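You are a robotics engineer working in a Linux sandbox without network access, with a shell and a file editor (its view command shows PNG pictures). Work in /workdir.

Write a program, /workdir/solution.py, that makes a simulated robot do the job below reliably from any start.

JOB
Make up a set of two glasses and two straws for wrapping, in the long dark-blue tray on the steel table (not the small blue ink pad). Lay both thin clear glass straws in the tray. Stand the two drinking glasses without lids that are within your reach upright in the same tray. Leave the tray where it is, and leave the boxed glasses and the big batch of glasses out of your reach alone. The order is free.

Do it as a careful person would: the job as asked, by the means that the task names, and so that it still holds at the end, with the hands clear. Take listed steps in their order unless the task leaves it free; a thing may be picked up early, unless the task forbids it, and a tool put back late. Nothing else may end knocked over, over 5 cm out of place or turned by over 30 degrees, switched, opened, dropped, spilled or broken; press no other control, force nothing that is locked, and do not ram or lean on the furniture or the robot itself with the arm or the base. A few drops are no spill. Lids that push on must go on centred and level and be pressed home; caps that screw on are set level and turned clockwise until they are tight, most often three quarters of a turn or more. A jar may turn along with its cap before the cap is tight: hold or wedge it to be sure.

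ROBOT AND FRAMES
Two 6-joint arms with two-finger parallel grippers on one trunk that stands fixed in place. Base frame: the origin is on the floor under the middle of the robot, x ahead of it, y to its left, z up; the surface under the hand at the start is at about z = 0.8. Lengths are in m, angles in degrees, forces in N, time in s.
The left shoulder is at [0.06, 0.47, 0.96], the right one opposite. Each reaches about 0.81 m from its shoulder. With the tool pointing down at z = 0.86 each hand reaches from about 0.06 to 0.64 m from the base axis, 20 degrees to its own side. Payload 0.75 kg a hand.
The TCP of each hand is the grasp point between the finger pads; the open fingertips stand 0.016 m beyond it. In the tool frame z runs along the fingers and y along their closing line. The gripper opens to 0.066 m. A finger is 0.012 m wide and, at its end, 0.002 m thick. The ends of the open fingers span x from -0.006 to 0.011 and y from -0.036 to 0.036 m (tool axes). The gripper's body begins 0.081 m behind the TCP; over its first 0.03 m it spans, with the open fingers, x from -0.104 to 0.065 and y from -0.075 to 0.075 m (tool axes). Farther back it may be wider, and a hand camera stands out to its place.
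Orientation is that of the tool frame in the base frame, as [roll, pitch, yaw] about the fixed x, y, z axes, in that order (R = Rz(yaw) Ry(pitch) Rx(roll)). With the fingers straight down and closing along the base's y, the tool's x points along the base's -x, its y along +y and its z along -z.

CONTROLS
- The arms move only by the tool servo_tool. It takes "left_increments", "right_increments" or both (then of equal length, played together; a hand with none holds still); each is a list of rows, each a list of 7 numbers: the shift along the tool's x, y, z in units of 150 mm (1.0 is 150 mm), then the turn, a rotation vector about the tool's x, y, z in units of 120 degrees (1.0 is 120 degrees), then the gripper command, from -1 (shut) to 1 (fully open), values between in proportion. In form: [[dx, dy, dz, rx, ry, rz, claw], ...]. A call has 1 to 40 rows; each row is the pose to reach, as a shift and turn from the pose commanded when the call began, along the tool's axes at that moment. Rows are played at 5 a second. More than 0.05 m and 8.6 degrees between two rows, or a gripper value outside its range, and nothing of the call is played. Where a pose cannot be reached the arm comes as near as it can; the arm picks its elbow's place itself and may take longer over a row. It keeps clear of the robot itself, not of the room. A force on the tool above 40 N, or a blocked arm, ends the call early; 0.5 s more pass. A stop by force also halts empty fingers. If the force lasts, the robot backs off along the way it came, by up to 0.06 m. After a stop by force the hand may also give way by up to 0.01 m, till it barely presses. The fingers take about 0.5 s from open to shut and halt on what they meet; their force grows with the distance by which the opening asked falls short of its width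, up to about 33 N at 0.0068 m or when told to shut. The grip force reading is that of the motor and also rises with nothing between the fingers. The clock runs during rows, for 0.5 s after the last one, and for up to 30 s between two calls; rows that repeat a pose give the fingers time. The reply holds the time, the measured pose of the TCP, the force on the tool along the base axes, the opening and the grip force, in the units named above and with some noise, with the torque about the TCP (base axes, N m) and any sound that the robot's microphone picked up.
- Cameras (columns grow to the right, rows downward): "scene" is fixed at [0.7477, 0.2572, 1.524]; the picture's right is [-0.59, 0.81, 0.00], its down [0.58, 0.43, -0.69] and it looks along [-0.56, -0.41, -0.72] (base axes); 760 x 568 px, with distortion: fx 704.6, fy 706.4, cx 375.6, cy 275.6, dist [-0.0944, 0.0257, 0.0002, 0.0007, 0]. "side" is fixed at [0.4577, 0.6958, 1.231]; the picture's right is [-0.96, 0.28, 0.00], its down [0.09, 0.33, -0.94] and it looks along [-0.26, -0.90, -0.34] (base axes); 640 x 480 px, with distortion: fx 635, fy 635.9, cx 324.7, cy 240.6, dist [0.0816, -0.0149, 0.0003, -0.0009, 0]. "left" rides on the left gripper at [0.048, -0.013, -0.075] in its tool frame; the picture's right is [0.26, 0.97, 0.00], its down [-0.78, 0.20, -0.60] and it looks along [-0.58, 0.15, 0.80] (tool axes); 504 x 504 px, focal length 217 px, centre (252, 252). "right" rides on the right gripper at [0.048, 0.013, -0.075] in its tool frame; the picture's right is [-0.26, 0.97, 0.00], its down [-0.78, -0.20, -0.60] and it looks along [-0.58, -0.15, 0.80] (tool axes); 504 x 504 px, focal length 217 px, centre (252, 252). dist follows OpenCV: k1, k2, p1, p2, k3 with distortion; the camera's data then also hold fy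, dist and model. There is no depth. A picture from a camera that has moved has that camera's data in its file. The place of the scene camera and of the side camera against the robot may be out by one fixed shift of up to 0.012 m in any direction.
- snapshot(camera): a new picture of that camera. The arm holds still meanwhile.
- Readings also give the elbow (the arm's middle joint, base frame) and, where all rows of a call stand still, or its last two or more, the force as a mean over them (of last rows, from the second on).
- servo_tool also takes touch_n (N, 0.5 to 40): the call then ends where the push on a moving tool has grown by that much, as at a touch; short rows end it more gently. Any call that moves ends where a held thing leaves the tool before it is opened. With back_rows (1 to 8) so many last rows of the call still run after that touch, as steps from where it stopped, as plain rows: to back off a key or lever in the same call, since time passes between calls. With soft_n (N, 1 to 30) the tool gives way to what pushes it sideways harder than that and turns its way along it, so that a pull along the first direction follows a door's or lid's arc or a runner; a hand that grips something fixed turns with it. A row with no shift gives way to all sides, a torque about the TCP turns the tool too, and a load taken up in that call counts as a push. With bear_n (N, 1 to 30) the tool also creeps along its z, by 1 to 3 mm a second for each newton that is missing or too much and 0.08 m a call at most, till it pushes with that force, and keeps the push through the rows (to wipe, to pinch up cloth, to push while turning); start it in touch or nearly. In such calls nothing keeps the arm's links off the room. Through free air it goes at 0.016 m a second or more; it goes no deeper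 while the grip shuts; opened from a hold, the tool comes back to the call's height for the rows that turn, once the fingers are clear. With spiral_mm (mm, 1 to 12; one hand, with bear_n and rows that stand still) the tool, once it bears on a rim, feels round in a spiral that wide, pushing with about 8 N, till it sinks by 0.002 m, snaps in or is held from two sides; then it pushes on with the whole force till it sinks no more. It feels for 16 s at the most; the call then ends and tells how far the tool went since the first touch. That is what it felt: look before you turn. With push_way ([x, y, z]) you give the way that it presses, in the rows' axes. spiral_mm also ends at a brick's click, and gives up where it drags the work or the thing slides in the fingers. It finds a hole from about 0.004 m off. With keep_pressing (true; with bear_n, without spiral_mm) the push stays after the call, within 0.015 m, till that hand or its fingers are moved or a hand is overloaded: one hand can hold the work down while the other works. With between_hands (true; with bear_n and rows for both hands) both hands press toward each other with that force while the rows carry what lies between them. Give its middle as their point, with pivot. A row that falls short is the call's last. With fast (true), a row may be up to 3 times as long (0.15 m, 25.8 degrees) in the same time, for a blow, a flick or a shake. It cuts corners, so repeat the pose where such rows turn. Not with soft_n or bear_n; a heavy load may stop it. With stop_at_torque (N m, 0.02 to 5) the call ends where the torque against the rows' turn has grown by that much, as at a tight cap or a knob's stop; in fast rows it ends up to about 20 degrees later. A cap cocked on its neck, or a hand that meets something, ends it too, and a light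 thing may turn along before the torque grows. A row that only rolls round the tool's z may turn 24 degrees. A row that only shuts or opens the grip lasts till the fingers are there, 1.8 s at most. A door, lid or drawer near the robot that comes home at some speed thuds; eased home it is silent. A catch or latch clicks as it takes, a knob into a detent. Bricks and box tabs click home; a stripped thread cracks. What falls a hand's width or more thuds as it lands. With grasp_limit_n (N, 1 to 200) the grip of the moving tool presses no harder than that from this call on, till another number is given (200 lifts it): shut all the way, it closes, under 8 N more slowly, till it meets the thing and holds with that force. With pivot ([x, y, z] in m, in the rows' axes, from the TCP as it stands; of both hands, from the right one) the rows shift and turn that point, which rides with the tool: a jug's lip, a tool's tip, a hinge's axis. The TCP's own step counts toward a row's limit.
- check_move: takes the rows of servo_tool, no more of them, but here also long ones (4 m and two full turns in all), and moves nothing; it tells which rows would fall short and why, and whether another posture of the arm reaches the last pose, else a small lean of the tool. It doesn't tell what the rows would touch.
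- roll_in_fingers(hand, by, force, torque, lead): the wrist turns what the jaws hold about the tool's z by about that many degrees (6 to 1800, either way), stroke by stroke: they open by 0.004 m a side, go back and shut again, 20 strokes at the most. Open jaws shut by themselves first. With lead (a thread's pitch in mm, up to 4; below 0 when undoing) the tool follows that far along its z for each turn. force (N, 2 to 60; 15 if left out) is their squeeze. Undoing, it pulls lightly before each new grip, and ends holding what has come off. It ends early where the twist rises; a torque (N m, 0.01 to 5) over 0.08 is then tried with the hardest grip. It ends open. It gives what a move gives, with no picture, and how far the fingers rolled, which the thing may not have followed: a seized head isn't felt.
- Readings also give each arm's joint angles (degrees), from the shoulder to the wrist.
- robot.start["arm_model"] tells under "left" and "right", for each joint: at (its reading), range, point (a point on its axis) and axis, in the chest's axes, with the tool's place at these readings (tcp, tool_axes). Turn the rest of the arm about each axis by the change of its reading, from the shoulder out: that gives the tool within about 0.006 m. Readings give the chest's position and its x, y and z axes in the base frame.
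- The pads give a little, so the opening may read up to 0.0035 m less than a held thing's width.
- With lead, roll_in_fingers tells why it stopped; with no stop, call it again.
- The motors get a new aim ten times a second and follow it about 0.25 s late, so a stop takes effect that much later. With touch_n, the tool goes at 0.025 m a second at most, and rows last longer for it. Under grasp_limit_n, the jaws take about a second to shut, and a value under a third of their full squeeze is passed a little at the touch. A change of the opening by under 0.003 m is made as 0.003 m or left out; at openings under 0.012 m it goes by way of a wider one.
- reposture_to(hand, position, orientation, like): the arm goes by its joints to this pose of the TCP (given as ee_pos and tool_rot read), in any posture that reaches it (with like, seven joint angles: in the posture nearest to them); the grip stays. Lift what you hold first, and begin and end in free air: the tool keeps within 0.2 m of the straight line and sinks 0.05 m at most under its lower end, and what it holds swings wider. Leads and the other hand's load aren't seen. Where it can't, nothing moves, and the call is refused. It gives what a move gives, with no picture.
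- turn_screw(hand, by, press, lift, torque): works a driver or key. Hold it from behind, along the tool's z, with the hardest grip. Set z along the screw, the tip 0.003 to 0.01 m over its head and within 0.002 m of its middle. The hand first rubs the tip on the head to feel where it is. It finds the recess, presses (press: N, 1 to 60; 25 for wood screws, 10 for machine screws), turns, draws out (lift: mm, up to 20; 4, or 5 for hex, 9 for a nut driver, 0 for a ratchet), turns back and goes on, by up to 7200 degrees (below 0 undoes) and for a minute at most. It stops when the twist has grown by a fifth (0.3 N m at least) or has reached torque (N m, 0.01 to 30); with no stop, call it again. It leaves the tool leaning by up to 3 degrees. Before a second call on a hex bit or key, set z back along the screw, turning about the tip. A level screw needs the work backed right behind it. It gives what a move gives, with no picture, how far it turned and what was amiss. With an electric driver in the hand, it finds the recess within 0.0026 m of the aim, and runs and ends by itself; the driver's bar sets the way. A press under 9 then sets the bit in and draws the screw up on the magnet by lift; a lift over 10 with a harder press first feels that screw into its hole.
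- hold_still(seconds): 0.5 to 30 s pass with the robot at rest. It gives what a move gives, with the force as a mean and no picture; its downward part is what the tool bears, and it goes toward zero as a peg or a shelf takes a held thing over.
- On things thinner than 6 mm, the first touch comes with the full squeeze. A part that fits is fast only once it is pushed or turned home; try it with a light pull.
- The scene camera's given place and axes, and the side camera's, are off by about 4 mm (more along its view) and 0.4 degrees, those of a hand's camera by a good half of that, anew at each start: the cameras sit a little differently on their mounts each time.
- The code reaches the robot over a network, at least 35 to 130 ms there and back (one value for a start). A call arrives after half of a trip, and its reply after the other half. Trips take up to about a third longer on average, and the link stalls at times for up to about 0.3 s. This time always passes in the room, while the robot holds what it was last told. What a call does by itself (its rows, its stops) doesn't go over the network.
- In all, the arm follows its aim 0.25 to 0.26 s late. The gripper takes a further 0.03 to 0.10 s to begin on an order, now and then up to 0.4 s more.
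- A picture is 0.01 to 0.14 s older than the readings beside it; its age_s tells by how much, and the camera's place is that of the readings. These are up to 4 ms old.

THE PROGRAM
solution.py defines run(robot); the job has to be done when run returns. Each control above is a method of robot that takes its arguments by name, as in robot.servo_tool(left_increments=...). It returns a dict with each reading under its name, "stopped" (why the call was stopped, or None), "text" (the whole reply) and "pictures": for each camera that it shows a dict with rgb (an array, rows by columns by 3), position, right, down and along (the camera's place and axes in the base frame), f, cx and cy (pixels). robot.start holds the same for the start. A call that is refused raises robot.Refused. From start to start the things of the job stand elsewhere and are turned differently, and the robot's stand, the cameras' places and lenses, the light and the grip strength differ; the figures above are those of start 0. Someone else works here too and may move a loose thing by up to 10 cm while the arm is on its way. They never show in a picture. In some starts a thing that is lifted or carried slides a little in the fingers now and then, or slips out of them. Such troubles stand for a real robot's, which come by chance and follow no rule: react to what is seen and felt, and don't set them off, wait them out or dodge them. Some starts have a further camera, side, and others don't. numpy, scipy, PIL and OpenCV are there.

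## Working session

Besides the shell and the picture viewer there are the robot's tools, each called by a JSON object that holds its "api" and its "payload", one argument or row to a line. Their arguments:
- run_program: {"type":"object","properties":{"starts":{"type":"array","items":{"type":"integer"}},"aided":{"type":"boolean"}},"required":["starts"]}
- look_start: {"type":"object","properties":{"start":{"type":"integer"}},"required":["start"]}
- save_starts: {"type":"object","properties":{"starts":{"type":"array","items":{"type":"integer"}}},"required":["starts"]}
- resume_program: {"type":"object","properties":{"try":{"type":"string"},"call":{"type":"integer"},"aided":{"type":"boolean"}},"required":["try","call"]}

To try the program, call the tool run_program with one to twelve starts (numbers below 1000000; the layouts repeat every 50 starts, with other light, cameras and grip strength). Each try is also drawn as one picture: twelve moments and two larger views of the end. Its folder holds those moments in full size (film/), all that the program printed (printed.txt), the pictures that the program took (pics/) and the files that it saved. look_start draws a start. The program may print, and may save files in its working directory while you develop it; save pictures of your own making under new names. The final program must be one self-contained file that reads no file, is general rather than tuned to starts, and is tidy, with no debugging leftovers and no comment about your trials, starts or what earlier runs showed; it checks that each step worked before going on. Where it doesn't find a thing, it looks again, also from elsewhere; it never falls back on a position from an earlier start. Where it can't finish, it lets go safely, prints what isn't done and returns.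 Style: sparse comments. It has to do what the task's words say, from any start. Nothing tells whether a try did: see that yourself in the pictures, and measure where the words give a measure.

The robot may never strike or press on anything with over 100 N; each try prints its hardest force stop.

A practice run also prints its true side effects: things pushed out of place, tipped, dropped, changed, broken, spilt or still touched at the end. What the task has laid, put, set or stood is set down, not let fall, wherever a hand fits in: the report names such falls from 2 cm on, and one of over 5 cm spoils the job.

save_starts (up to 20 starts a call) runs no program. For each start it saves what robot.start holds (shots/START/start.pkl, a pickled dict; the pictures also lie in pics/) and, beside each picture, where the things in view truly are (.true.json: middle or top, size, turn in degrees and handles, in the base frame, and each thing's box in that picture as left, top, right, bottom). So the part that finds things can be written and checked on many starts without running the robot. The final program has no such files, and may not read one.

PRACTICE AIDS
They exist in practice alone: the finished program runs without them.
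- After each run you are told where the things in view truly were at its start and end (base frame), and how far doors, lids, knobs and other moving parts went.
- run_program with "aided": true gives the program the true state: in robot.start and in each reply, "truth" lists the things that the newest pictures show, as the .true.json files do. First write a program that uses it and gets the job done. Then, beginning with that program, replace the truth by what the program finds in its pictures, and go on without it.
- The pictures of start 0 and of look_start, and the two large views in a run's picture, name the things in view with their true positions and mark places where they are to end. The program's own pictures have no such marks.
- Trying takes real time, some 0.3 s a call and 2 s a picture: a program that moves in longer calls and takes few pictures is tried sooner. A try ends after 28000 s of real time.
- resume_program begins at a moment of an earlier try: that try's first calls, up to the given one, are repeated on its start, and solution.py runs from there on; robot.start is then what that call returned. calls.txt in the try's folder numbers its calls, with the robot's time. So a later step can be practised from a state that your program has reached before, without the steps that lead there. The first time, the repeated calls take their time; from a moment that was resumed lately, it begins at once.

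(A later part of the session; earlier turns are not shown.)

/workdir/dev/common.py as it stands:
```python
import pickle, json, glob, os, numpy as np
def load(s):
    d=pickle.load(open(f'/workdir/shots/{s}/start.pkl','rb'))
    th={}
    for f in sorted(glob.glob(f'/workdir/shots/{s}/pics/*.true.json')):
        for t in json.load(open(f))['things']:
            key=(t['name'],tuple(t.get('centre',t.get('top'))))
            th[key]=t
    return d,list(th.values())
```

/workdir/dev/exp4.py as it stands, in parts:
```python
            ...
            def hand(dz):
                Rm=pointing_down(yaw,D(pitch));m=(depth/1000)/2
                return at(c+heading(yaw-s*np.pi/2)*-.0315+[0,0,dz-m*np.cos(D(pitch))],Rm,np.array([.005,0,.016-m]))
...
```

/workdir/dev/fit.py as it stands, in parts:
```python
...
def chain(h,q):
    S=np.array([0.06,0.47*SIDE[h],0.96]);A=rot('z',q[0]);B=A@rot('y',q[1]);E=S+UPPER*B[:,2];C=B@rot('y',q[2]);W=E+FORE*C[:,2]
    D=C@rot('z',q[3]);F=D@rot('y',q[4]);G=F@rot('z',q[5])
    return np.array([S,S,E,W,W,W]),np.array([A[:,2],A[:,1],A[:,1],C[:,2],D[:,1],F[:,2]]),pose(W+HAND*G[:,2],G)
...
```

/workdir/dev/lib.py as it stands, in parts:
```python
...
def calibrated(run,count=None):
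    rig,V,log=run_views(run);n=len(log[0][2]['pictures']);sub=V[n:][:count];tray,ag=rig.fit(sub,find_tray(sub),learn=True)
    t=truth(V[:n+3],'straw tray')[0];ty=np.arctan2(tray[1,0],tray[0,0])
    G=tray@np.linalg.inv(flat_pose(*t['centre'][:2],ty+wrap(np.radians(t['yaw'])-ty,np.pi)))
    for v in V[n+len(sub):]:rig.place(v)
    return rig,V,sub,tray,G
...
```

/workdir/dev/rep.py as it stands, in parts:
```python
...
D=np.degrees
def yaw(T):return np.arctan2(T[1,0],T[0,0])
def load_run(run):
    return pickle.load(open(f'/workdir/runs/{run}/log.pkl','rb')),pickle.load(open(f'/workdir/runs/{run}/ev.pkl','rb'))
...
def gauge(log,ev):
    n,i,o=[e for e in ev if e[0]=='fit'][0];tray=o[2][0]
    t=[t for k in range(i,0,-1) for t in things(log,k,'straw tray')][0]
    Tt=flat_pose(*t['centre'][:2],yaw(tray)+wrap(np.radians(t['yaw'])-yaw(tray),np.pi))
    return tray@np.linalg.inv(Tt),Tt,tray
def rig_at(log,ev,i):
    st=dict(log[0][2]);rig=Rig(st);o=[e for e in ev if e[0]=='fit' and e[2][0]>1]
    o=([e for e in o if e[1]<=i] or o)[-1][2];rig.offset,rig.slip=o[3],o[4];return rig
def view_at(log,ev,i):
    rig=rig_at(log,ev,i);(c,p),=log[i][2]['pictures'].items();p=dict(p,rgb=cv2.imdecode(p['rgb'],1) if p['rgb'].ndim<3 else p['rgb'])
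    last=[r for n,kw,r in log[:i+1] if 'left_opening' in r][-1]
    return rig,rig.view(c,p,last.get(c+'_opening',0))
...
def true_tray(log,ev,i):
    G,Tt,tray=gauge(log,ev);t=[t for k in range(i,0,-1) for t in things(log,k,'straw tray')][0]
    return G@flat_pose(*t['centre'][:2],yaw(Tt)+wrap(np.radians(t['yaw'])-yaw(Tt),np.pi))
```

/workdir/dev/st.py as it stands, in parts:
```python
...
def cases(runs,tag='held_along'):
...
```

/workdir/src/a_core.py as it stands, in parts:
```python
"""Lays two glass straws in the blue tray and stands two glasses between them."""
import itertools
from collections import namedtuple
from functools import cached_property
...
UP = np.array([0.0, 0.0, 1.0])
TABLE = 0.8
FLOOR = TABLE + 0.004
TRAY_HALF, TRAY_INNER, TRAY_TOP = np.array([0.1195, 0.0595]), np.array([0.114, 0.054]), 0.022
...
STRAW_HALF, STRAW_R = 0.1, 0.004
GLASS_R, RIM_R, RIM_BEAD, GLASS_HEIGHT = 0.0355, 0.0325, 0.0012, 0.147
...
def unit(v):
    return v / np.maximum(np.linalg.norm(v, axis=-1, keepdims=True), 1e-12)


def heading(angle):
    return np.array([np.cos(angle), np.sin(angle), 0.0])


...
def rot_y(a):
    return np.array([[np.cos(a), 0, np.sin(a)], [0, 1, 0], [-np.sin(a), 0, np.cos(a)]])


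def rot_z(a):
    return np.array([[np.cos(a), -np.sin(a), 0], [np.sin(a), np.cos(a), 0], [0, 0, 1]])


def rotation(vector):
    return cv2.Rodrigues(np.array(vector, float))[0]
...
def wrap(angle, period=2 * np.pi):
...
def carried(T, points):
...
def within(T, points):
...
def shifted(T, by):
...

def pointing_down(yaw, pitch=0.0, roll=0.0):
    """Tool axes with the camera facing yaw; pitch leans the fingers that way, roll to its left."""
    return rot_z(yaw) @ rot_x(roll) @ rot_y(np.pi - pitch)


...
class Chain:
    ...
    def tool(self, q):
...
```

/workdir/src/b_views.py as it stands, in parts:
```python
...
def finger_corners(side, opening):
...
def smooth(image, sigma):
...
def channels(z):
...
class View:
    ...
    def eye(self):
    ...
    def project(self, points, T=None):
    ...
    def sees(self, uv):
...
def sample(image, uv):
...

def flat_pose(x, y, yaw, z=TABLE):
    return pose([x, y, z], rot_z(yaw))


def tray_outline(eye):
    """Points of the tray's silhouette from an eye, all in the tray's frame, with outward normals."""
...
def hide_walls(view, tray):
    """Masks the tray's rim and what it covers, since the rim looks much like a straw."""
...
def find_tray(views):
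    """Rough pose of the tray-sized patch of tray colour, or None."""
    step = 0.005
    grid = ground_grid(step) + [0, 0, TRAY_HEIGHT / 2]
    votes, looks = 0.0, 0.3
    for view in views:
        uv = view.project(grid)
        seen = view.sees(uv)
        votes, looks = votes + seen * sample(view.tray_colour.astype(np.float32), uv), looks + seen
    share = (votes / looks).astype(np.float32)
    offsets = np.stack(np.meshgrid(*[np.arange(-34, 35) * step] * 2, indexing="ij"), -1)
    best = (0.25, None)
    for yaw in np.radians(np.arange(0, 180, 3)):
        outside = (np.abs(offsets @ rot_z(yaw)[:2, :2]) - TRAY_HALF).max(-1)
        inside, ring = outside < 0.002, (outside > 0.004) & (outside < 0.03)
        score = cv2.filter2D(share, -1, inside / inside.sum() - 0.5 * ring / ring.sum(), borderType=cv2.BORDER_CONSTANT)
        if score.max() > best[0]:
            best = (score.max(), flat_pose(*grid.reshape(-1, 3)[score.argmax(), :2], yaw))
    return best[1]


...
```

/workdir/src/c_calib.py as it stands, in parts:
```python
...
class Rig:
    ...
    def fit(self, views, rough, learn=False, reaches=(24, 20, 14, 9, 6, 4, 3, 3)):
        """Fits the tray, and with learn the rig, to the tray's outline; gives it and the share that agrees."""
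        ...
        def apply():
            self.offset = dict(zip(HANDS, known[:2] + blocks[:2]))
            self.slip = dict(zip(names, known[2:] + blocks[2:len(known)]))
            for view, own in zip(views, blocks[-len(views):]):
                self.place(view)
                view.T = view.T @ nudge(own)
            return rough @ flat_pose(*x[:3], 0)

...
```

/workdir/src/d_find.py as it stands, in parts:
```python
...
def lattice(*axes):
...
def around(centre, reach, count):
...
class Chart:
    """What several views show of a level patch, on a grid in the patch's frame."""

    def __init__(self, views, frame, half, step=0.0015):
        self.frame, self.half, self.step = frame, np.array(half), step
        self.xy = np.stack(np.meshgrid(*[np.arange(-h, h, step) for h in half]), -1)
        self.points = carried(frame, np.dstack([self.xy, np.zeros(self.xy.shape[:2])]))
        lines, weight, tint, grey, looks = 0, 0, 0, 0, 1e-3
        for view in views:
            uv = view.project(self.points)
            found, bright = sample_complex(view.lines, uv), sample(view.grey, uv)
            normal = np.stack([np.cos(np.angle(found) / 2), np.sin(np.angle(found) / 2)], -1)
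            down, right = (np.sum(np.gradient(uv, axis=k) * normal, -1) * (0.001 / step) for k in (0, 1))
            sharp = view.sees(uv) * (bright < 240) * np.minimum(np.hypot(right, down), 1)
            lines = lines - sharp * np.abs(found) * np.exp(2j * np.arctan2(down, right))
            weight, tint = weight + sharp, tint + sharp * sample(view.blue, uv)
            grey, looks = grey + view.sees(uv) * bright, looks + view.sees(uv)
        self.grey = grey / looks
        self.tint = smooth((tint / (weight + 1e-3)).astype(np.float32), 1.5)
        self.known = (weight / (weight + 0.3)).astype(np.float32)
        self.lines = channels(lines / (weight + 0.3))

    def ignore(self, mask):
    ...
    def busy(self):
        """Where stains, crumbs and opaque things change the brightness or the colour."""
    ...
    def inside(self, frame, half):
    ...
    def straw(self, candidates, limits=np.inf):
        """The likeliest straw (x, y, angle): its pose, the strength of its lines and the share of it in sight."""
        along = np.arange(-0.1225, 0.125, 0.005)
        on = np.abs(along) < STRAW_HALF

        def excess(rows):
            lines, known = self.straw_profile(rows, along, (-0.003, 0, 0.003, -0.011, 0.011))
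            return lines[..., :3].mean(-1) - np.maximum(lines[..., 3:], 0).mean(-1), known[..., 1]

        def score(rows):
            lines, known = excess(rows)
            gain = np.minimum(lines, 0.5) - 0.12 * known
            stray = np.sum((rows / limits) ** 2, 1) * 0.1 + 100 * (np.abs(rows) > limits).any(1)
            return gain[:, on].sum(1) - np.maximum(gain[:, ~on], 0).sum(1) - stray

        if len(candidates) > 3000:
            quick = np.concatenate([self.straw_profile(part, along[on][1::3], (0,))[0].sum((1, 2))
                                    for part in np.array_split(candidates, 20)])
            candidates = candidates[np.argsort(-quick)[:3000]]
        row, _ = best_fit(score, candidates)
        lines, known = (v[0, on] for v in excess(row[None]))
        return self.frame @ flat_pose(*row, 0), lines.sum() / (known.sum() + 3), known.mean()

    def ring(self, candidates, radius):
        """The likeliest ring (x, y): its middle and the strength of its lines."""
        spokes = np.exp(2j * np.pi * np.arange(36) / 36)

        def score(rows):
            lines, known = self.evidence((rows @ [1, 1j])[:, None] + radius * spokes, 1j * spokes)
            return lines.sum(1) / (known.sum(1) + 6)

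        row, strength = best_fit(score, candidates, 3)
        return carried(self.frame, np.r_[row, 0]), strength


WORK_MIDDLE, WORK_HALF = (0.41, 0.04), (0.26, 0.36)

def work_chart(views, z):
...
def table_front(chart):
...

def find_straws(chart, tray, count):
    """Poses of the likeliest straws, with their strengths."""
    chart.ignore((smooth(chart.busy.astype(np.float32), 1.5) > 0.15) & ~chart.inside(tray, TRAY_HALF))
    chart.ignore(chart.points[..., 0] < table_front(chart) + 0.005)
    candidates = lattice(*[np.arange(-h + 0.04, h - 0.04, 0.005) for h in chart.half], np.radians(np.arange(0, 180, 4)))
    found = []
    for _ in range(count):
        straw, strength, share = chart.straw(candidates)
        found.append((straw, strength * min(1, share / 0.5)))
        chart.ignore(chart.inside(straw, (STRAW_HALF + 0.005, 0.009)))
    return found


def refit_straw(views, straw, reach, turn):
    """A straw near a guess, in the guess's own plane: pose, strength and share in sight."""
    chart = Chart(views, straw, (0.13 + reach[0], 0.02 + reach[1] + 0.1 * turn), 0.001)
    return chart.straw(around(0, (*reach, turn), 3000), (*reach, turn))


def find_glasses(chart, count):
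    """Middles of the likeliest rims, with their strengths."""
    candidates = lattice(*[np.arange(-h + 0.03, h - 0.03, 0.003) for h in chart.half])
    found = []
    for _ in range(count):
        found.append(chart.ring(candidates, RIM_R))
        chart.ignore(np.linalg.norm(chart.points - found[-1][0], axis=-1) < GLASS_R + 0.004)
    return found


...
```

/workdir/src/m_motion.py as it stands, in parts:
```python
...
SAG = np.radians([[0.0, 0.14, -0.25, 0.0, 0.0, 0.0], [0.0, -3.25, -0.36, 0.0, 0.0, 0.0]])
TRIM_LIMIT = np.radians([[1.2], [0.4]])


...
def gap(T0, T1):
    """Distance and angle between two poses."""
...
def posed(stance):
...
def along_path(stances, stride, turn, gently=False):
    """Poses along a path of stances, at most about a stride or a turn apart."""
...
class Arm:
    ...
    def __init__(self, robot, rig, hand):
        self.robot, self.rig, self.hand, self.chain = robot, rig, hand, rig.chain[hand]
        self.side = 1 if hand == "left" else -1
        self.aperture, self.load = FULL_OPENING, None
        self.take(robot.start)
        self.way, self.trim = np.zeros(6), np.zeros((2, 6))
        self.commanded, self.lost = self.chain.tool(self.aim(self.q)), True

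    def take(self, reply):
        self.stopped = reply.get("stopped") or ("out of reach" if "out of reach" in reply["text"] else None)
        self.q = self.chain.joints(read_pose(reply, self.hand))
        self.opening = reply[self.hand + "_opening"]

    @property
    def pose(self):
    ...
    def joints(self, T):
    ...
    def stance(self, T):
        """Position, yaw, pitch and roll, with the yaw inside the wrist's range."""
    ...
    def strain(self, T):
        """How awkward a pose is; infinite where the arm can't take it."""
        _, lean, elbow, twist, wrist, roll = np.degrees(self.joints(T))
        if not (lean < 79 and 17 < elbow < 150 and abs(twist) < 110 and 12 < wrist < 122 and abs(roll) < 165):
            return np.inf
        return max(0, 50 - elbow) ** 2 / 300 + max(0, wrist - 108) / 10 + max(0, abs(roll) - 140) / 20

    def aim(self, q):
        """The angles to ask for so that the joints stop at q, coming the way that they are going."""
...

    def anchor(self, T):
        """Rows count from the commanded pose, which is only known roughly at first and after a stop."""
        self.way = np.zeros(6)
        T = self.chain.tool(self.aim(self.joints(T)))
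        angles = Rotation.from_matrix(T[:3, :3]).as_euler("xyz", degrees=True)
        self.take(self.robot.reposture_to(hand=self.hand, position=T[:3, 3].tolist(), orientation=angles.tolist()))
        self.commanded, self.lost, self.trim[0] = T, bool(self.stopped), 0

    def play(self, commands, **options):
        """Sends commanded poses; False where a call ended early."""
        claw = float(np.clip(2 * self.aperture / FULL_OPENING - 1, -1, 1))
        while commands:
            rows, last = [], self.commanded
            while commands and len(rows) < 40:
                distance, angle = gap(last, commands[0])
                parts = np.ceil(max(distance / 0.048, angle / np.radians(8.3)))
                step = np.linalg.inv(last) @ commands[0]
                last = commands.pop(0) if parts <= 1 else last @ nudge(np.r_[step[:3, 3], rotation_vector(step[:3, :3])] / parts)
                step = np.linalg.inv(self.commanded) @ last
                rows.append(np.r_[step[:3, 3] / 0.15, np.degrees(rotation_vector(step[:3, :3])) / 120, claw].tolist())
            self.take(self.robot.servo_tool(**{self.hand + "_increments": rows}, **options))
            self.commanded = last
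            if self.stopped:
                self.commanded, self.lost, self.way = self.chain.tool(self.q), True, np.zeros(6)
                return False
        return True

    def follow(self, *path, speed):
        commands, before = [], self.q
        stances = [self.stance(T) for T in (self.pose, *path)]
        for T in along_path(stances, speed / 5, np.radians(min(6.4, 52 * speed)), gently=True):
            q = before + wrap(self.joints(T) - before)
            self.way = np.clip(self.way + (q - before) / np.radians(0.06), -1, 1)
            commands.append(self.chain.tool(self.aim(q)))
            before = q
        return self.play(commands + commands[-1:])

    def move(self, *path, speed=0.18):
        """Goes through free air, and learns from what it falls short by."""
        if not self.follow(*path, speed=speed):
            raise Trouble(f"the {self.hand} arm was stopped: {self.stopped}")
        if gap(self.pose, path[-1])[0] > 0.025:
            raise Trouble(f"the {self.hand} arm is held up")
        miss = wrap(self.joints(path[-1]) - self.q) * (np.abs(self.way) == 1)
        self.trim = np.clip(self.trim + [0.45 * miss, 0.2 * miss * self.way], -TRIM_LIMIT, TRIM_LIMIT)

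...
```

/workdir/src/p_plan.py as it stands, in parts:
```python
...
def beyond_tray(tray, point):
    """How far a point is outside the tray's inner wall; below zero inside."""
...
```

```bash
cd /workdir/src && python - <<'EOF'
s=open('d_find.py').read()
s=s.replace('''        self.xy = np.stack(np.meshgrid(*[np.arange(-h, h, step) for h in half]), -1)
        self.points = carried(frame, np.dstack([self.xy, np.zeros(self.xy.shape[:2])]))
        lines, weight''','''        x, y = np.meshgrid(*[np.arange(-h, h, step) for h in half])
        self.points = carried(frame, np.dstack([x, y, 0 * x]))
        self.gather(views)

    def gather(self, views):
        lines, weight''')
s=s.replace("* (0.001 / step) for k","* (0.001 / self.step) for k")
s=s.replace('"""What several views show of a level patch, on a grid in the patch\'s frame."""','"""The fine lines that several views show on a flat patch, on a grid in the patch\'s frame."""')
s=s.replace('''WORK_MIDDLE, WORK_HALF''','''class FloorChart(Chart):
    """Against the tray's dark floor a straw is a pale band; the frame's x has to run roughly along it."""

    def gather(self, views):
        across = np.ones((int(0.0155 / self.step), 1), np.uint8)
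        pale, weight = 0, 0
        for view in views:
            uv = view.project(self.points)
            blue, red = smooth(sample(view.blue, uv), 0.7), smooth(np.log(sample(view.rgb[..., 0], uv) + 10), 0.7)
            floor = cv2.morphologyEx((blue > 0.2).astype(np.uint8), cv2.MORPH_CLOSE, across) * view.sees(uv)
            band = np.minimum(2 * cv2.morphologyEx(red, cv2.MORPH_TOPHAT, across),
                              3 * cv2.morphologyEx(blue, cv2.MORPH_BLACKHAT, across))
            pale, weight = pale + floor * np.clip(band - 0.05, 0, 0.5), weight + floor
        self.known = (weight / (weight + 0.1)).astype(np.float32)
        self.lines = channels(cv2.blur(pale / (weight + 0.1), (5, 1)))


WORK_MIDDLE, WORK_HALF''',1)
s=s.replace('''def refit_straw(views, straw, reach, turn):
    """A straw near a guess, in the guess's own plane: pose, strength and share in sight."""
    chart = Chart(views,''','''def straws_in_tray(views, tray):
    """The two likeliest straws on the tray's floor, with their strengths."""
    chart = FloorChart(views, shifted(tray, (FLOOR + STRAW_R - TABLE) * UP), TRAY_HALF + 0.02, 0.001)
    chart.ignore(~chart.inside(tray, TRAY_INNER))
    candidates = lattice(np.arange(-0.03, 0.031, 0.01), np.arange(-0.05, 0.051, 0.004), np.arange(-0.5, 0.51, 0.04))
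    found = []
    for _ in range(2):
        straw, strength, share = chart.straw(candidates)
        found.append((straw, strength * min(1, share / 0.5)))
        chart.ignore(chart.inside(straw, (STRAW_HALF + 0.005, 0.006)))
    return found


def refit_straw(views, straw, reach, turn, kind=Chart):
    """A straw near a guess, in the guess's own plane: pose, strength and share in sight."""
    chart = kind(views,''')
open('d_find.py','w').write(s)
EOF
cd ../dev && cat > t_floor.py <<'EOF'
from st import *
runs=['011_start1','011_start6','011_start20','011_start22']
for name,V,S,true,tr,plan,t,G in cases(runs):
    o=''
    for vv in(V[:1],V[1:2],V[:2]):
        T,s,sh=refit_straw(vv,S,(.035,.006),.04,FloorChart);o+=f" | {within(S,T[:3,3])[:2]*1000} {s:.2f} {sh:.2f}"
    print(name,true[:2]*1000,o)
def fmt(found,tr):return ' '.join(f"{within(tr,T[:3,3])[:2]*1000} {D(yaw(T)-yaw(tr)):.1f} s{s:.2f};" for T,s in found)
for name,V,S,true,tr,plan,t,G in cases(runs,'confirm_laid'):
    print(name,within(tr,carried(G,np.array(t['centre'])))[:2]*1000,'|',fmt(straws_in_tray(V[:2],tr),tr))
for run in runs:
    log,ev=load_run(run);idx=[i for i,(n,kw,r) in enumerate(log) if n=='snapshot'][-18:]
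    V=[view_at(log,ev,i)[1] for i in idx];tr=true_tray(log,ev,idx[-1]);print(run,fmt(straws_in_tray(V,tr),tr))
    for v in V:hide_walls(v,tr)
    print('   lines',fmt(find_straws(work_chart(V,TABLE+STRAW_R),tr,3),tr))
for run in RUNS[:6]:
    rig,V,sub,tray,G=calibrated(run);print(run,fmt(straws_in_tray(sub,tray),tray))
EOF
python t_floor.py
```

```text
start1 51 [-6.1  2.3]  | [-6. -1.] 0.23 0.20 | [-0.2  3.5] 0.35 0.59 | [0.5 3.4] 0.31 0.58
start1 75 [-9.8  0.7]  | [-0.1  1. ] 0.29 0.23 | [-10.5   0.8] 0.39 0.52 | [-10.5   1. ] 0.37 0.76
start6 51 [0.9 0. ]  | [ 0.7 -1. ] 0.23 0.25 | [2.5 2.1] 0.24 0.30 | [2.5 2. ] 0.22 0.31
start6 72 [ 9.6 -2.1]  | [ 6.5 -1. ] 0.32 0.23 | [11.5 -3. ] 0.34 0.43 | [10.4 -2.2] 0.35 0.65
start20 99 [-2.6 -1.1]  | [-1.5 -0.9] 0.26 0.18 | [-1.5 -2.3] 0.29 0.74 | [-1.5 -2.5] 0.28 0.77
start20 120 [-11.6  -1.4]  | [-1.2 -0. ] 0.30 0.23 | [-10.5  -0.5] 0.34 0.61 | [-10.5  -0.4] 0.34 0.75
start22 51 [2.  0.3]  | [3.5 1.9] 0.21 0.18 | [-0.5  1.2] 0.23 0.68 | [3.4 2. ] 0.24 0.89
start22 75 [-8.5 -0.5]  | [-7.5  1. ] 0.28 0.23 | [-8.5  2. ] 0.19 0.75 | [-6.5  1.6] 0.22 0.91
start1 62 [ -3. -43.] | [ -0.9 -44.1] 0.6 s0.40; [-27.  -47.8] 0.7 s0.01;
start1 85 [10. 31.] | [ -0.9 -44.5] 0.8 s0.38; [11.  30.5] -0.0 s0.34;
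start6 59 [ -0.1 -46.7] | [  0.  -46.1] 1.0 s0.31; [ -6.2 -42.8] 1.1 s0.00;
start6 81 [-11.6  43.7] | [-10.   44.1] -0.5 s0.42; [ -0.  -46.4] 0.8 s0.32;
start20 107 [ -4.2 -47.8] | [ -3.3 -46. ] 1.1 s0.32; [  3.1 -49.5] 0.0 s0.00;
start20 129 [-13.   40.8] | [ -2.4 -46.6] 0.1 s0.36; [-12.9  40.5] 0.0 s0.33;
start22 63 [ -1. -42.] | [ -3.  -43.6] -0.7 s0.24; [  3.  -40.3] -0.9 s0.00;
start22 83 [ 7. 47.] | [ 8.  45.2] 0.8 s0.27; [ -2.9 -44.6] -0.7 s0.23;
011_start1 [11.6 38.8] 3.2 s0.24; [ -2.6 -44.9] 0.5 s0.24;
   lines [13.5 35.8] 3.7 s0.22; [-292.2  -80.7] -20.7 s0.13; [-18.9  46.2] -17.0 s0.09;
011_start6 [-7.8 43.8] -0.5 s0.19; [  1.  -44.4] 0.1 s0.16;
   lines [-2.7 46.4] -0.3 s0.26; [24.  30.7] 2.1 s0.18; [-54.5 -46.6] -0.2 s0.20;
011_start20 [ -7.1 -44.8] -1.1 s0.35; [-15.   43.5] -0.8 s0.19;
   lines [-2.6 43.2] -1.2 s0.29; [-302.2  155.7] -3.9 s0.24; [-15.1 -46.7] -0.8 s0.18;
011_start22 [ 9.1 45.4] 0.7 s0.22; [ -0.9 -44. ] -0.4 s0.18;
   lines [12.5 44.1] 1.2 s0.28; [21.  30.9] 1.1 s0.15; [ -1.8 -42.9] -0.1 s0.17;
007_start0 [  9.6 249.3] -3.8 s0.00; [  9.6 249.3] -3.8 s0.00;
007_start5 [-87.1 -69.2] -31.6 s0.00; [-58.5 246.9] 18.4 s0.00;
007_start6 [69.8 80.2] -10.3 s0.00; [69.8 80.2] -10.3 s0.00;
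007_start10 [-28.7 -54.5] 0.0 s0.00; [-22. -50.] 0.3 s0.00;
007_start16 [  36.9 -148.7] 29.4 s0.00; [  36.9 -148.7] 29.4 s0.00;
007_start17 [  34.2 -100.2] 6.7 s0.00; [  34.2 -100.2] 6.7 s0.00;
```

```bash
cd /workdir/dev && python - <<'EOF'
from rep import *
from common import load
import collections
ext=collections.defaultdict(list)
for s in range(40):
    d,th=load(s)
    for t in th:
        if 'centre' in t and 'size' in t and len(t['size'])==3:
            R=rot_z(np.radians(t['yaw']))[:2,:2];h=np.array(t['size'][:2])/2;c=np.array([t['centre'][:2]+R@(h*[a,b]) for a in(-1,1) for b in(-1,1)])
            ext[t['name']].append(np.r_[c.min(0),c.max(0),t['foot_top_z'][1]])
        elif 'corners' in t:
            c=np.array(t['corners'])[:,:2];ext[t['name']].append(np.r_[c.min(0),c.max(0),t['top_z']])
np.set_printoptions(precision=3)
for n,e in ext.items():e=np.array(e);print(n,len(e),'x',e[:,0].min().round(3),e[:,2].max().round(3),'y',e[:,1].min().round(3),e[:,3].max().round(3),'top',e[:,4].max())
F=collections.defaultdict(list)
for f in glob.glob('../runs/01[01]*_*/log.pkl'):
    for i,(n,kw,r) in enumerate(pickle.load(open(f,'rb'))):
        if n=='servo_tool':
            h='left' if 'left_increments' in kw else 'right';F[int(r[h+'_joint angles'][3]//5*5)].append(np.linalg.norm(r[h+'_ft_force']))
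for k in sorted(F)[:12]:print(k,len(F[k]),np.round(np.median(F[k])),np.round(np.max(F[k])))
for run in ['011_start1','011_start6','011_start20','011_start22']:
    log,ev=load_run(run);idx=[i for i,(n,kw,r) in enumerate(log) if n=='snapshot'][-18:]
    rig=rig_at(log,ev,idx[0]);V=[view_at(log,ev,i)[1] for i in idx];tr=true_tray(log,ev,idx[-1]);T,sh=rig.fit(V,gauge(log,ev)[2]);print(run,[round(e[2][2][1],2) for e in ev if e[0]=='fit' and e[2][0]>1],sh,(T-tr)[:2,3]*1000)
EOF
```

```text
glass straw 80 x 0.192 0.502 y -0.226 0.295 top 0.808
drinking glass 80 x 0.191 0.561 y -0.269 0.331 top 0.948
ink pad 40 x 0.318 0.512 y 0.225 0.435 top 0.816
straw tray 40 x 0.326 0.641 y -0.235 0.257 top 0.822
sponge 40 x 0.281 0.429 y -0.367 -0.193 top 0.832
rubber stamp 37 x 0.383 0.467 y 0.381 0.539 top 0.873
spray bottle 40 x 0.454 0.596 y -0.412 -0.188 top 1.07
kitchen scale 25 x 0.49 0.76 y 0.225 0.495 top 0.818
reject tray 23 x 0.585 0.775 y -0.295 0.005 top 0.83
black plastic lid 20 x 0.546 0.721 y 0.41 0.615 top 0.899
20 1 34.0 34.0
30 2 29.0 34.0
35 14 10.0 38.0
40 8 29.0 37.0
45 44 26.0 32.0
50 50 25.0 33.0
55 51 22.0 31.0
60 40 22.0 29.0
65 36 12.0 26.0
70 38 18.0 24.0
75 28 8.0 22.0
80 51 16.0 21.0
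011_start1 [np.float64(0.86)] 0.6652843601895735 [0.636 0.663]
011_start6 [np.float64(0.87)] 0.7573812580231065 [0.425 0.223]
011_start20 [np.float64(0.86), np.float64(0.86)] 0.7146321746160065 [-0.989  0.013]
011_start22 [np.float64(0.84)] 0.6612339930151339 [0.07  0.525]
```

```bash
cd /workdir/src && cp -r ../src ../src_bak_011 && python - <<'EOF'
s=open('m_motion.py').read()
s=s.replace('''        self.commanded, self.lost = self.chain.tool(self.aim(self.q)), True
''','''        self.commanded, self.lost = self.chain.tool(self.q), True
''')
s=s.replace('''        self.opening = reply[self.hand + "_opening"]
''','''        self.angles, self.opening = list(reply[self.hand + "_joint angles"]), reply[self.hand + "_opening"]
''')
s=s.replace("return max(0, 50 - elbow) ** 2 / 300 +","return max(0, 55 - elbow) ** 2 / 200 +")
a=s.index("    def anchor(self, T):");b=s.index("    def play(")
s=s[:a]+'''    def anchor(self):
        """Rows count from the commanded pose, which is only known roughly at first and after a stop."""
        self.way, self.lost = np.zeros(6), False
        T = self.chain.tool(self.aim(self.q))
        angles = Rotation.from_matrix(T[:3, :3]).as_euler("xyz", degrees=True)
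        with contextlib.suppress(self.robot.Refused):
            self.take(self.robot.reposture_to(hand=self.hand, position=T[:3, 3].tolist(),
                                              orientation=angles.tolist(), like=self.angles))
            self.commanded = self.chain.tool(self.q) if self.stopped else T

'''+s[b:]
s=s.replace('''                self.commanded, self.lost, self.way = self.chain.tool(self.q), True, np.zeros(6)
''','''                self.commanded, self.lost = self.chain.tool(self.q), True
''')
a=s.index("    def follow(");b=s.index("    def move(")
s=s[:a]+'''    def trace(self, poses):
        if self.lost:
            self.anchor()
        commands, before = [], self.q
        for T in poses:
            q = before + wrap(self.joints(T) - before)
            self.way = np.clip(self.way + (q - before) / np.radians(0.06), -1, 1)
            commands.append(self.chain.tool(self.aim(q)))
            before = q
        return self.play(commands + commands[-1:])

    def follow(self, *path, speed):
        stances = [self.stance(T) for T in (self.pose, *path)]
        poses = along_path(stances, speed / 5, np.radians(min(6.4, 52 * speed)), gently=True)
        if self.trace(poses):
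            return True
        # With the elbow nearly straight, the joints' friction alone can read as too much force.
        if "force" in self.stopped and self.q[2] < STRETCHED:
            return self.trace(poses[np.argmin([gap(self.pose, T)[0] for T in poses]):])
        return False

'''+s[b:]
s=s.replace("TRIM_LIMIT = np.radians([[1.2], [0.4]])","TRIM_LIMIT = np.radians([[1.2], [0.4]])\nSTRETCHED = np.radians(48)")
open('m_motion.py','w').write(s)

s=open('a_core.py').read()
s=s.replace("import itertools\n","import contextlib\nimport itertools\n")
s=s.replace('''def pointing_down(''','''def flat_pose(x, y, yaw, z=0.0):
    return pose([x, y, z], rot_z(yaw))


def yaw_of(T):
    return np.arctan2(T[1, 0], T[0, 0])


def tilt(axis):
    return np.arccos(np.clip(axis[2], -1, 1))


def leaning(axis):
    """The least turn that takes the vertical to this axis."""
    return rotation(unit(np.cross(UP, axis)) * tilt(axis))


def pointing_down(''')
open('a_core.py','w').write(s)

s=open('b_views.py').read()
s=s.replace('''def flat_pose(x, y, yaw, z=TABLE):
    return pose([x, y, z], rot_z(yaw))


''','''def beyond_tray(tray, points):
    """How far points are outside the tray's inner wall; below zero inside."""
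    return (np.abs(within(tray, points)[..., :2]) - TRAY_INNER).max(-1)


''')
s=s.replace("flat_pose(*grid.reshape(-1, 3)[score.argmax(), :2], yaw))","flat_pose(*grid.reshape(-1, 3)[score.argmax(), :2], yaw, TABLE))")
s=s.replace("best = (0.25, None)","best = (0.12, None)")
open('b_views.py','w').write(s)
s=open('c_calib.py').read()
s=s.replace("flat_pose(*x[:3], 0)","flat_pose(*x[:3])")
open('c_calib.py','w').write(s)
s=open('d_find.py').read()
s=s.replace("flat_pose(*row, 0)","flat_pose(*row)")
open('d_find.py','w').write(s)
EOF
sed -i 's/flat_pose(\*t\[.centre.\]\[:2\],yaw(tray)+wrap(np.radians(t\[.yaw.\])-yaw(tray),np.pi))/flat_pose(*t["centre"][:2],yaw(tray)+wrap(np.radians(t["yaw"])-yaw(tray),np.pi),TABLE)/; s/yaw(Tt)+wrap(np.radians(t\[.yaw.\])-yaw(Tt),np.pi))$/yaw(Tt)+wrap(np.radians(t["yaw"])-yaw(Tt),np.pi),TABLE)/' ../dev/rep.py; sed -i "s/ty+wrap(np.radians(t\['yaw'\])-ty,np.pi))/ty+wrap(np.radians(t['yaw'])-ty,np.pi),TABLE)/" ../dev/lib.py; grep -n flat_pose ../dev/rep.py ../dev/lib.py *.py | cut -c1-220
```

```text
../dev/rep.py:13:    Tt=flat_pose(*t["centre"][:2],yaw(tray)+wrap(np.radians(t["yaw"])-yaw(tray),np.pi),TABLE)
../dev/rep.py:35:        t=min(c,key=lambda t:np.linalg.norm(T[:3,3]-t['centre']));E=np.linalg.inv(T)@flat_pose(*t['centre'][:2],np.radians(t['yaw']),t['centre'][2])
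../dev/rep.py:67:    return G@flat_pose(*t['centre'][:2],yaw(Tt)+wrap(np.radians(t["yaw"])-yaw(Tt),np.pi),TABLE)
../dev/lib.py:26:    G=tray@np.linalg.inv(flat_pose(*t['centre'][:2],ty+wrap(np.radians(t['yaw'])-ty,np.pi),TABLE))
a_core.py:78:def flat_pose(x, y, yaw, z=0.0):
b_views.py:210:            best = (score.max(), flat_pose(*grid.reshape(-1, 3)[score.argmax(), :2], yaw, TABLE))
c_calib.py:54:            return rough @ flat_pose(*x[:3])
d_find.py:91:        return self.frame @ flat_pose(*row), lines.sum() / (known.sum() + 3), known.mean()
d_find.py:126:    return Chart(views, flat_pose(*WORK_MIDDLE, 0, z), WORK_HALF)
p_plan.py:120:    return tray @ flat_pose(0, lane * STRAW_LANE, np.pi * (facing < 0), FLOOR + STRAW_R - TABLE)
p_plan.py:138:        options = list(itertools.product((straw, straw @ flat_pose(0, 0, np.pi, 0)), np.radians([0, -12, 12, -22, 22])))
r_job.py:63:            rough = rough @ flat_pose(0, 0, np.pi, 0)
r_job.py:97:        return flat_pose(*tray[:2, 3], np.arctan2(tray[1, 0], tray[0, 0]))
```

```bash
cd /workdir/src && python - <<'EOF'
s=open('d_find.py').read()
a=s.index("def find_straws(");b=s.index("def find_glasses(")
s=s[:a]+'''def straw_line(straw, count=2):
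    return carried(straw, np.outer(np.linspace(-STRAW_HALF, STRAW_HALF, count), [1, 0, 0]))


def lies_in(tray, straw):
    ends = straw_line(straw)
    return beyond_tray(tray, ends).max() < 0.005 and ends[:, 2].max() < FLOOR + 2 * STRAW_R


def resting(straw, tray):
    """How a straw at this place rests on the table, the tray's floor and its walls."""
    level, marks = flat_pose(*straw[:2, 3], yaw_of(straw)), np.linspace(-STRAW_HALF, STRAW_HALF, 80)
    beyond = beyond_tray(tray, straw_line(level, 80))
    heights = np.select([beyond < 0.001, beyond < 0.007], [FLOOR, TABLE + TRAY_TOP], TABLE) + STRAW_R
    slopes = (heights[40:] - heights[:40, None]) / (marks[40:] - marks[:40, None])
    middles = heights[:40, None] - slopes * marks[:40, None]
    return level @ pose(middles.max() * UP, rot_y(-np.arctan(slopes.flat[middles.argmax()])))


def refit_straw(views, straw, reach, turn, kind=Chart):
    """A straw near a guess, in the guess's own plane: pose, strength and share in sight."""
    chart = kind(views, straw, (0.13 + reach[0], 0.02 + reach[1] + 0.1 * turn), 0.001)
    return chart.straw(around(0, (*reach, turn), 3000), (*reach, turn))


def straws_in_tray(views, tray):
    """The two likeliest straws on the tray's floor, with their strengths."""
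    chart = FloorChart(views, shifted(tray, (FLOOR + STRAW_R - TABLE) * UP), TRAY_HALF + 0.02, 0.001)
    chart.ignore(~chart.inside(tray, TRAY_INNER))
    candidates = lattice(np.arange(-0.05, 0.051, 0.01), np.arange(-0.05, 0.051, 0.004), np.arange(-0.5, 0.51, 0.04))
    return chart.straws(2, candidates, (0.06, 0.06, 0.6))


def straws_at(views, tray, z, known):
    """The likeliest straws at one height, apart from those known."""
    chart = work_chart(views, z)
    chart.ignore((smooth(chart.busy.astype(np.float32), 1.5) > 0.15) & ~chart.inside(tray, TRAY_HALF + 0.01))
    chart.ignore(chart.points[..., 0] < table_front(chart) + 0.005)
    for straw in known:
        chart.ignore(chart.inside(straw, (STRAW_HALF + 0.005, 0.011)))
    candidates = lattice(*[np.arange(-h + 0.04, h - 0.04, 0.005) for h in chart.half], np.radians(np.arange(0, 180, 4)))
    return chart.straws(2 - len(known), candidates)


def leaning_straw(views, tray, line):
    """The likeliest straw near a line that rests on the tray's wall, with its strength."""
    fits = [(line, 0)]
    for shift in np.arange(-0.1, 0.101, 0.025):
        guess = resting(line @ pose([shift, 0, 0]), tray)
        if guess[2, 3] > FLOOR + 2 * STRAW_R:
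            fits.append(refit_straw(views, guess, (0.015, 0.008), 0.06)[:2])
    return max(fits, key=lambda fit: fit[1])


'''+s[b:]
s=s.replace('''    def ring(self,''','''    def straws(self, count, candidates, limits=np.inf):
        found = []
        for _ in range(count):
            straw, strength, share = self.straw(candidates, limits)
            found.append((straw, strength * min(1, share / 0.5)))
            self.ignore(self.inside(straw, (STRAW_HALF + 0.005, 0.008)))
        return found

    def ring(self,''')
open('d_find.py','w').write(s)
EOF
cat > p_plan.py <<'EOF'
# ---------------------------------------------------------------- planning

TIP = np.array([0.005, 0.0, 0.016])
BODY = lattice(np.linspace(-0.104, 0.07, 8), np.linspace(-0.075, 0.075, 7), (-0.075, -0.13))
CRUISE, STRAW_LIFT, GLASS_LIFT = 1.0, 0.034, 0.032
STRAW_LANE, LANE_ROLL = 0.044, np.radians(22)
PINCH_R, PINCH_DEPTH, PINCH_APERTURE = 0.0315, 0.022, 0.03
GLASS_PITCHES = np.radians([10, 15, 20, 25, 30])
SLOTS = np.linspace(-0.068, 0.068, 11)
TOO_RISKY = 25

Glass = namedtuple("Glass", "rim axis")
StrawPlan = namedtuple("StrawPlan", "cost arm straw way along pitch roll aperture lane facing")
GlassPlan = namedtuple("GlassPlan", "cost arm glass spot pitch yaw spot_yaw")


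class Block:
    """An upright obstacle. Coming within its margin costs, touching it costs its weight."""

    def __init__(self, frame, half, radius, top, margin, weight):
        self.frame, self.half, self.radius = frame, half, radius
        self.top, self.margin, self.weight = top, margin, weight

    def distance(self, points):
        out = np.abs(within(self.frame, points)[..., :2]) - self.half
        aside = np.linalg.norm(np.maximum(out, 0), axis=-1) + np.minimum(out.max(-1), 0) - self.radius
        above = points[..., 2] - self.top
        return np.hypot(np.maximum(aside, 0), np.maximum(above, 0)) + np.minimum(np.maximum(aside, above), 0)

    def cost(self, points):
        return self.weight * np.maximum(1 - self.distance(points).min(-1) / self.margin, 0) ** 2


# The robot's own stand, and the sides of the table where other equipment is kept.
SURROUNDINGS = [Block(pose([-0.33, 0, 0]), (0.5, 1), 0, 0.88, 0.02, 25),
                Block(pose([0.62, -0.45, 0]), (0.1, 0.2), 0.04, 1.1, 0.05, 1.5),
                Block(pose([0.42, -0.45, 0]), (0.1, 0.25), 0.01, 0.84, 0.02, 0.5),
                Block(pose([0.45, 0.6, 0]), (0.1, 0.22), 0.01, 0.88, 0.02, 1.5)]


def glass_block(rim):
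    return Block(pose(rim), (0, 0), GLASS_R, rim[2], 0.02, 30)


def straw_block(straw):
    top = straw_line(straw)[:, 2].max() + STRAW_R
    return Block(flat_pose(*straw[:2, 3], yaw_of(straw)), (STRAW_HALF, 0), STRAW_R, top, 0.007, 4)


def wall_blocks(tray):
    return [Block(tray @ pose(np.r_[way * (TRAY_HALF - 0.003), 0]), np.abs(way[::-1]) * TRAY_HALF, 0.003,
                  TABLE + TRAY_TOP, 0.004, 1) for way in np.r_[np.eye(2), -np.eye(2)]]


def hand_points(aperture):
    levels = np.array([finger_corners(side, aperture).reshape(3, 4, 3) for side in (-1, 1)])
    shares = np.linspace(0, 1, 5)[:, None, None, None, None]
    return np.r_[BODY, (levels[:, :-1] * (1 - shares) + levels[:, 1:] * shares).reshape(-1, 3)]


def straw_points(straw):
    return carried(straw, lattice(np.linspace(-0.11, 0.11, 15), (-STRAW_R, STRAW_R), (-STRAW_R,)))


def glass_points(rim):
    return rim + np.array([GLASS_R * heading(a) - h * UP for a in np.arange(16) * np.pi / 8 for h in (0, GLASS_HEIGHT)])


def risks(arm, poses, points, blocks):
    """For each pose, its strain plus how near the forearm and the points on the tool come to the blocks."""
    T = np.array(poses)
    wrist = T[:, :3, 3] - arm.chain.hand * T[:, :3, 2]
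    back = unit((arm.chain.shoulder - wrist) * [1, 1, 0]) + 0.2 * UP
    forearm = wrist[:, None] + np.linspace(0, 0.15, 4)[:, None] * back[:, None] - 0.035 * UP
    world = np.concatenate([points @ T[:, :3, :3].transpose(0, 2, 1) + T[:, None, :3, 3], forearm], 1)
    return np.array([arm.strain(one) for one in T]) + sum(block.cost(world) for block in blocks)


def overhead(arm, T):
    """The pose at cruising height above another, drawn in as far as the arm needs."""
    inward = unit((arm.chain.shoulder - T[:3, 3]) * [1, 1, 0])
    options = [shifted(T, max(CRUISE - T[2, 3], 0) * UP + pull * inward) for pull in np.arange(0, 0.16, 0.01)]
    return next((o for o in options if arm.strain(o) < max(arm.strain(T), 1) + 1), options[-1])


def route(arm, start, goal, points, blocks, level):
    """A clear way, over the top or else level: its worst risk and its poses."""
    first, last = arm.stance(start), arm.stance(goal)
    if level:
        vias = np.array([first + (last - first) * share for share in (1 / 3, 2 / 3)])
    else:
        vias = np.array([arm.stance(overhead(arm, T)) for T in (start, goal)])
    floor = risks(arm, [start, goal], points, blocks).max()

    def rate(vias):
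        path = along_path([first, *vias, last], 0.012, np.radians(5))
        values = risks(arm, path, points, blocks)
        return values.max() + 0.02 * values.sum() + 0.03 * len(path), values.max()

    random, (cost, worst) = np.random.default_rng(0), rate(vias)
    spread = np.array([0.05, 0.05, 0, 0.4, 0, 0] if level else [0.03, 0.03, 0.02, 0.2, 0.1, 0])
    for _ in range(150):
        if worst < floor + 1:
            break
        trial = vias + random.normal(size=(random.integers(1, 3), 6)) * spread * random.uniform(0.2, 1.5)
        rating = rate(trial)
        if rating[0] < cost:
            vias, (cost, worst) = trial, rating
    return worst, [posed(via) for via in vias] + [goal]


def reaching(point, R, depth):
    """The tool's pose with a point between the fingers, that deep behind their tips."""
    return pose(point - R @ (TIP - depth * UP), R)


def straw_grip(straw, along, pitch, roll):
    """The camera faces along the straw's x axis."""
    R = straw[:3, :3] @ pointing_down(0, pitch, roll)
    return reaching(carried(straw, np.array([along, 0, 0])), R, STRAW_R - 0.006 * np.sin(abs(pitch)))


def lifted(straw):
    return flat_pose(*straw[:2, 3], yaw_of(straw), TABLE + STRAW_R + STRAW_LIFT)


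def lane_grip(tray, lane, facing, along, pitch):
    """The straw lies along one wall; the fingers lean toward that, so that it gets close."""
    straw = tray @ flat_pose(0, lane * STRAW_LANE, np.pi * (facing < 0), FLOOR + STRAW_R - TABLE)
    return straw_grip(straw, along, pitch, np.sign(lane) * facing * LANE_ROLL * abs(lane))


def showing_grip(tray, plan):
    """The straw is held up over the tray's dark floor, where it shows best."""
    return shifted(lane_grip(tray, 0.3 * plan.lane, plan.facing, plan.along, plan.pitch), STRAW_LIFT * UP)


def carrying(plan):
    """The tool's pose with the straw just lifted, and the straw's points in the tool's frame."""
    straw = lifted(plan.straw @ plan.way)
    grip = straw_grip(straw, plan.along, plan.pitch, plan.roll)
    return grip, within(grip, straw_points(straw))


def plan_straw(arms, tray, straw, lane, blocks):
    """The best way to take a straw to one side of the tray, or None."""
    plans, walls = [], wall_blocks(tray)
    options = list(itertools.product((np.eye(4), flat_pose(0, 0, np.pi)), np.radians([0, -12, 12, -22, 22])))
    for arm, along, pitch in itertools.product(arms, (-0.05, -0.03, 0, 0.03), np.radians([0, 10, 20, 30])):
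        grips = [straw_grip(straw @ way, along, pitch, roll) for way, roll in options]
        picks = []
        for aperture, extra in ((0.032, 0), (0.02, 1)):
            costs = risks(arm, grips, hand_points(aperture), blocks + walls)
            picks += [(cost + extra + 14 * roll ** 2, grip, way, roll, aperture)
                      for cost, grip, (way, roll) in zip(costs, grips, options)]
        picks.sort(key=lambda pick: pick[0])
        for facing in (-1, 1):
            lay, middle = (lane_grip(tray, share * lane, facing, along, pitch) for share in (1, 0.3))
            poses = [lay, shifted(lay, STRAW_LIFT * UP), shifted(middle, STRAW_LIFT * UP)]
            base = risks(arm, poses, hand_points(0.014), blocks).max()
            base += 50 * (along + 0.05) + 12 * (pitch - np.radians(12)) ** 2
            for cost, grip, way, roll, aperture in picks[:6]:
                cost += base + 0.5 * (arm.stance(lay)[3] - arm.stance(grip)[3]) ** 2
                plans.append(StrawPlan(cost, arm, straw, way, along, pitch, roll, aperture, lane, facing))
    best = None
    for plan in sorted(plans, key=lambda p: p.cost)[:12]:
        if plan.cost < (best.cost if best else TOO_RISKY):
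            start, load = carrying(plan)
            worst, _ = route(plan.arm, start, showing_grip(tray, plan), np.r_[hand_points(0.008), load], blocks, True)
            if plan.cost + worst / 2 < (best.cost if best else TOO_RISKY):
                best = plan._replace(cost=plan.cost + worst / 2)
    return best


def glass_grip(arm, rim, yaw, pitch):
    """One finger inside the rim and one outside, with the glass on the arm's own side of the hand."""
    R = pointing_down(yaw, pitch)
    return reaching(rim - arm.side * PINCH_R * R[:, 1] - PINCH_DEPTH / 2 * np.cos(pitch) * UP, R, PINCH_DEPTH / 2)


def glass_grips(arms, rim, blocks):
    """For each arm and pitch, the least risk of working a glass at that place, and the yaw for it."""
    grips = {}
    for arm, pitch in itertools.product(arms, GLASS_PITCHES):
        away = rim - arm.chain.shoulder
        turns = np.radians(np.arange(-75, 76, 15))
        yaws = np.arctan2(away[1], away[0]) + turns
        poses = [shifted(glass_grip(arm, rim, yaw, pitch), z * UP) for z in (0, GLASS_LIFT) for yaw in yaws]
        costs = risks(arm, poses, hand_points(PINCH_APERTURE), blocks).reshape(2, -1).max(0) + 0.2 * turns ** 2
        grips[arm, pitch] = costs.min(), yaws[costs.argmin()]
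    return grips


def plan_transfer(glass, picks, spot, places):
    plans = [GlassPlan(picks[key][0] + places[key][0] + 12 * (key[1] - GLASS_PITCHES[0]) ** 2 + 3,
                       key[0], glass, spot, key[1], picks[key][1], places[key][1]) for key in picks]
    return min(plans, key=lambda plan: plan.cost)


def slot_rim(tray, slot, straws):
    """The place of a glass's rim in the tray, midway between the straws."""
    sides = {-1: STRAW_LANE, 1: STRAW_LANE}
    for straw in straws:
        x, y, _ = within(tray, straw_line(straw, 21)).T
        aside = y[np.abs(x - slot).argmin()]
        sides[1 if aside > 0 else -1] = abs(aside)
    aside = np.clip((sides[1] - sides[-1]) / 2, -0.008, 0.008)
    return carried(tray, np.array([slot, aside, FLOOR + GLASS_HEIGHT - TABLE]))


def plan_glasses(arms, slots, loose, standing, spots):
    """The first move of the best way to bring the loose glasses to the slots, by way of a spot if need be."""
    blocks = SURROUNDINGS + [glass_block(glass.rim) for glass in standing]
    at_slots = [glass_grips(arms, rim, blocks) for rim in slots]
    at_spots = [glass_grips(arms, rim, blocks) for rim in spots]
    onward = [[plan_transfer(None, picks, slot, places).cost for picks in at_spots]
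              for slot, places in zip(slots, at_slots)]
    moves = []
    for glass in loose:
        picks = glass_grips(arms, glass.rim, blocks + [glass_block(other.rim) for other in loose if other is not glass])
        relays = [plan_transfer(glass, picks, spot, places) for spot, places in zip(spots, at_spots)]
        moves.append([min([plan_transfer(glass, picks, slot, places)]
                          + [relay._replace(cost=relay.cost + rest) for relay, rest in zip(relays, rests)],
                          key=lambda plan: plan.cost) for slot, places, rests in zip(slots, at_slots, onward)])

    def cost(choice):
        rims = [glass.rim for glass in standing] + [slots[k] for k in choice]
        crowding = sum(glass_block(a).cost(glass_points(b)) for a, b in itertools.combinations(rims, 2))
        return crowding + sum(ways[k].cost + (SLOTS[k] / SLOTS[-1]) ** 6 for ways, k in zip(moves, choice))

    choice = min(itertools.product(range(len(slots)), repeat=len(loose)), key=cost)
    plans = [ways[k] for ways, k in zip(moves, choice) if ways[k].cost < TOO_RISKY]
    return max(plans, key=lambda plan: plan.spot[0], default=None) if cost(choice) < 2 * TOO_RISKY else None


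EOF
grep -n "LANE_ROLL" ../src_bak_011/p_plan.py
```

```text
6:STRAW_LANE, LANE_ROLL = 0.044, np.radians(22)
125:    return straw_grip(lane_pose(tray, lane, facing), along, pitch, lane * facing * LANE_ROLL)
```

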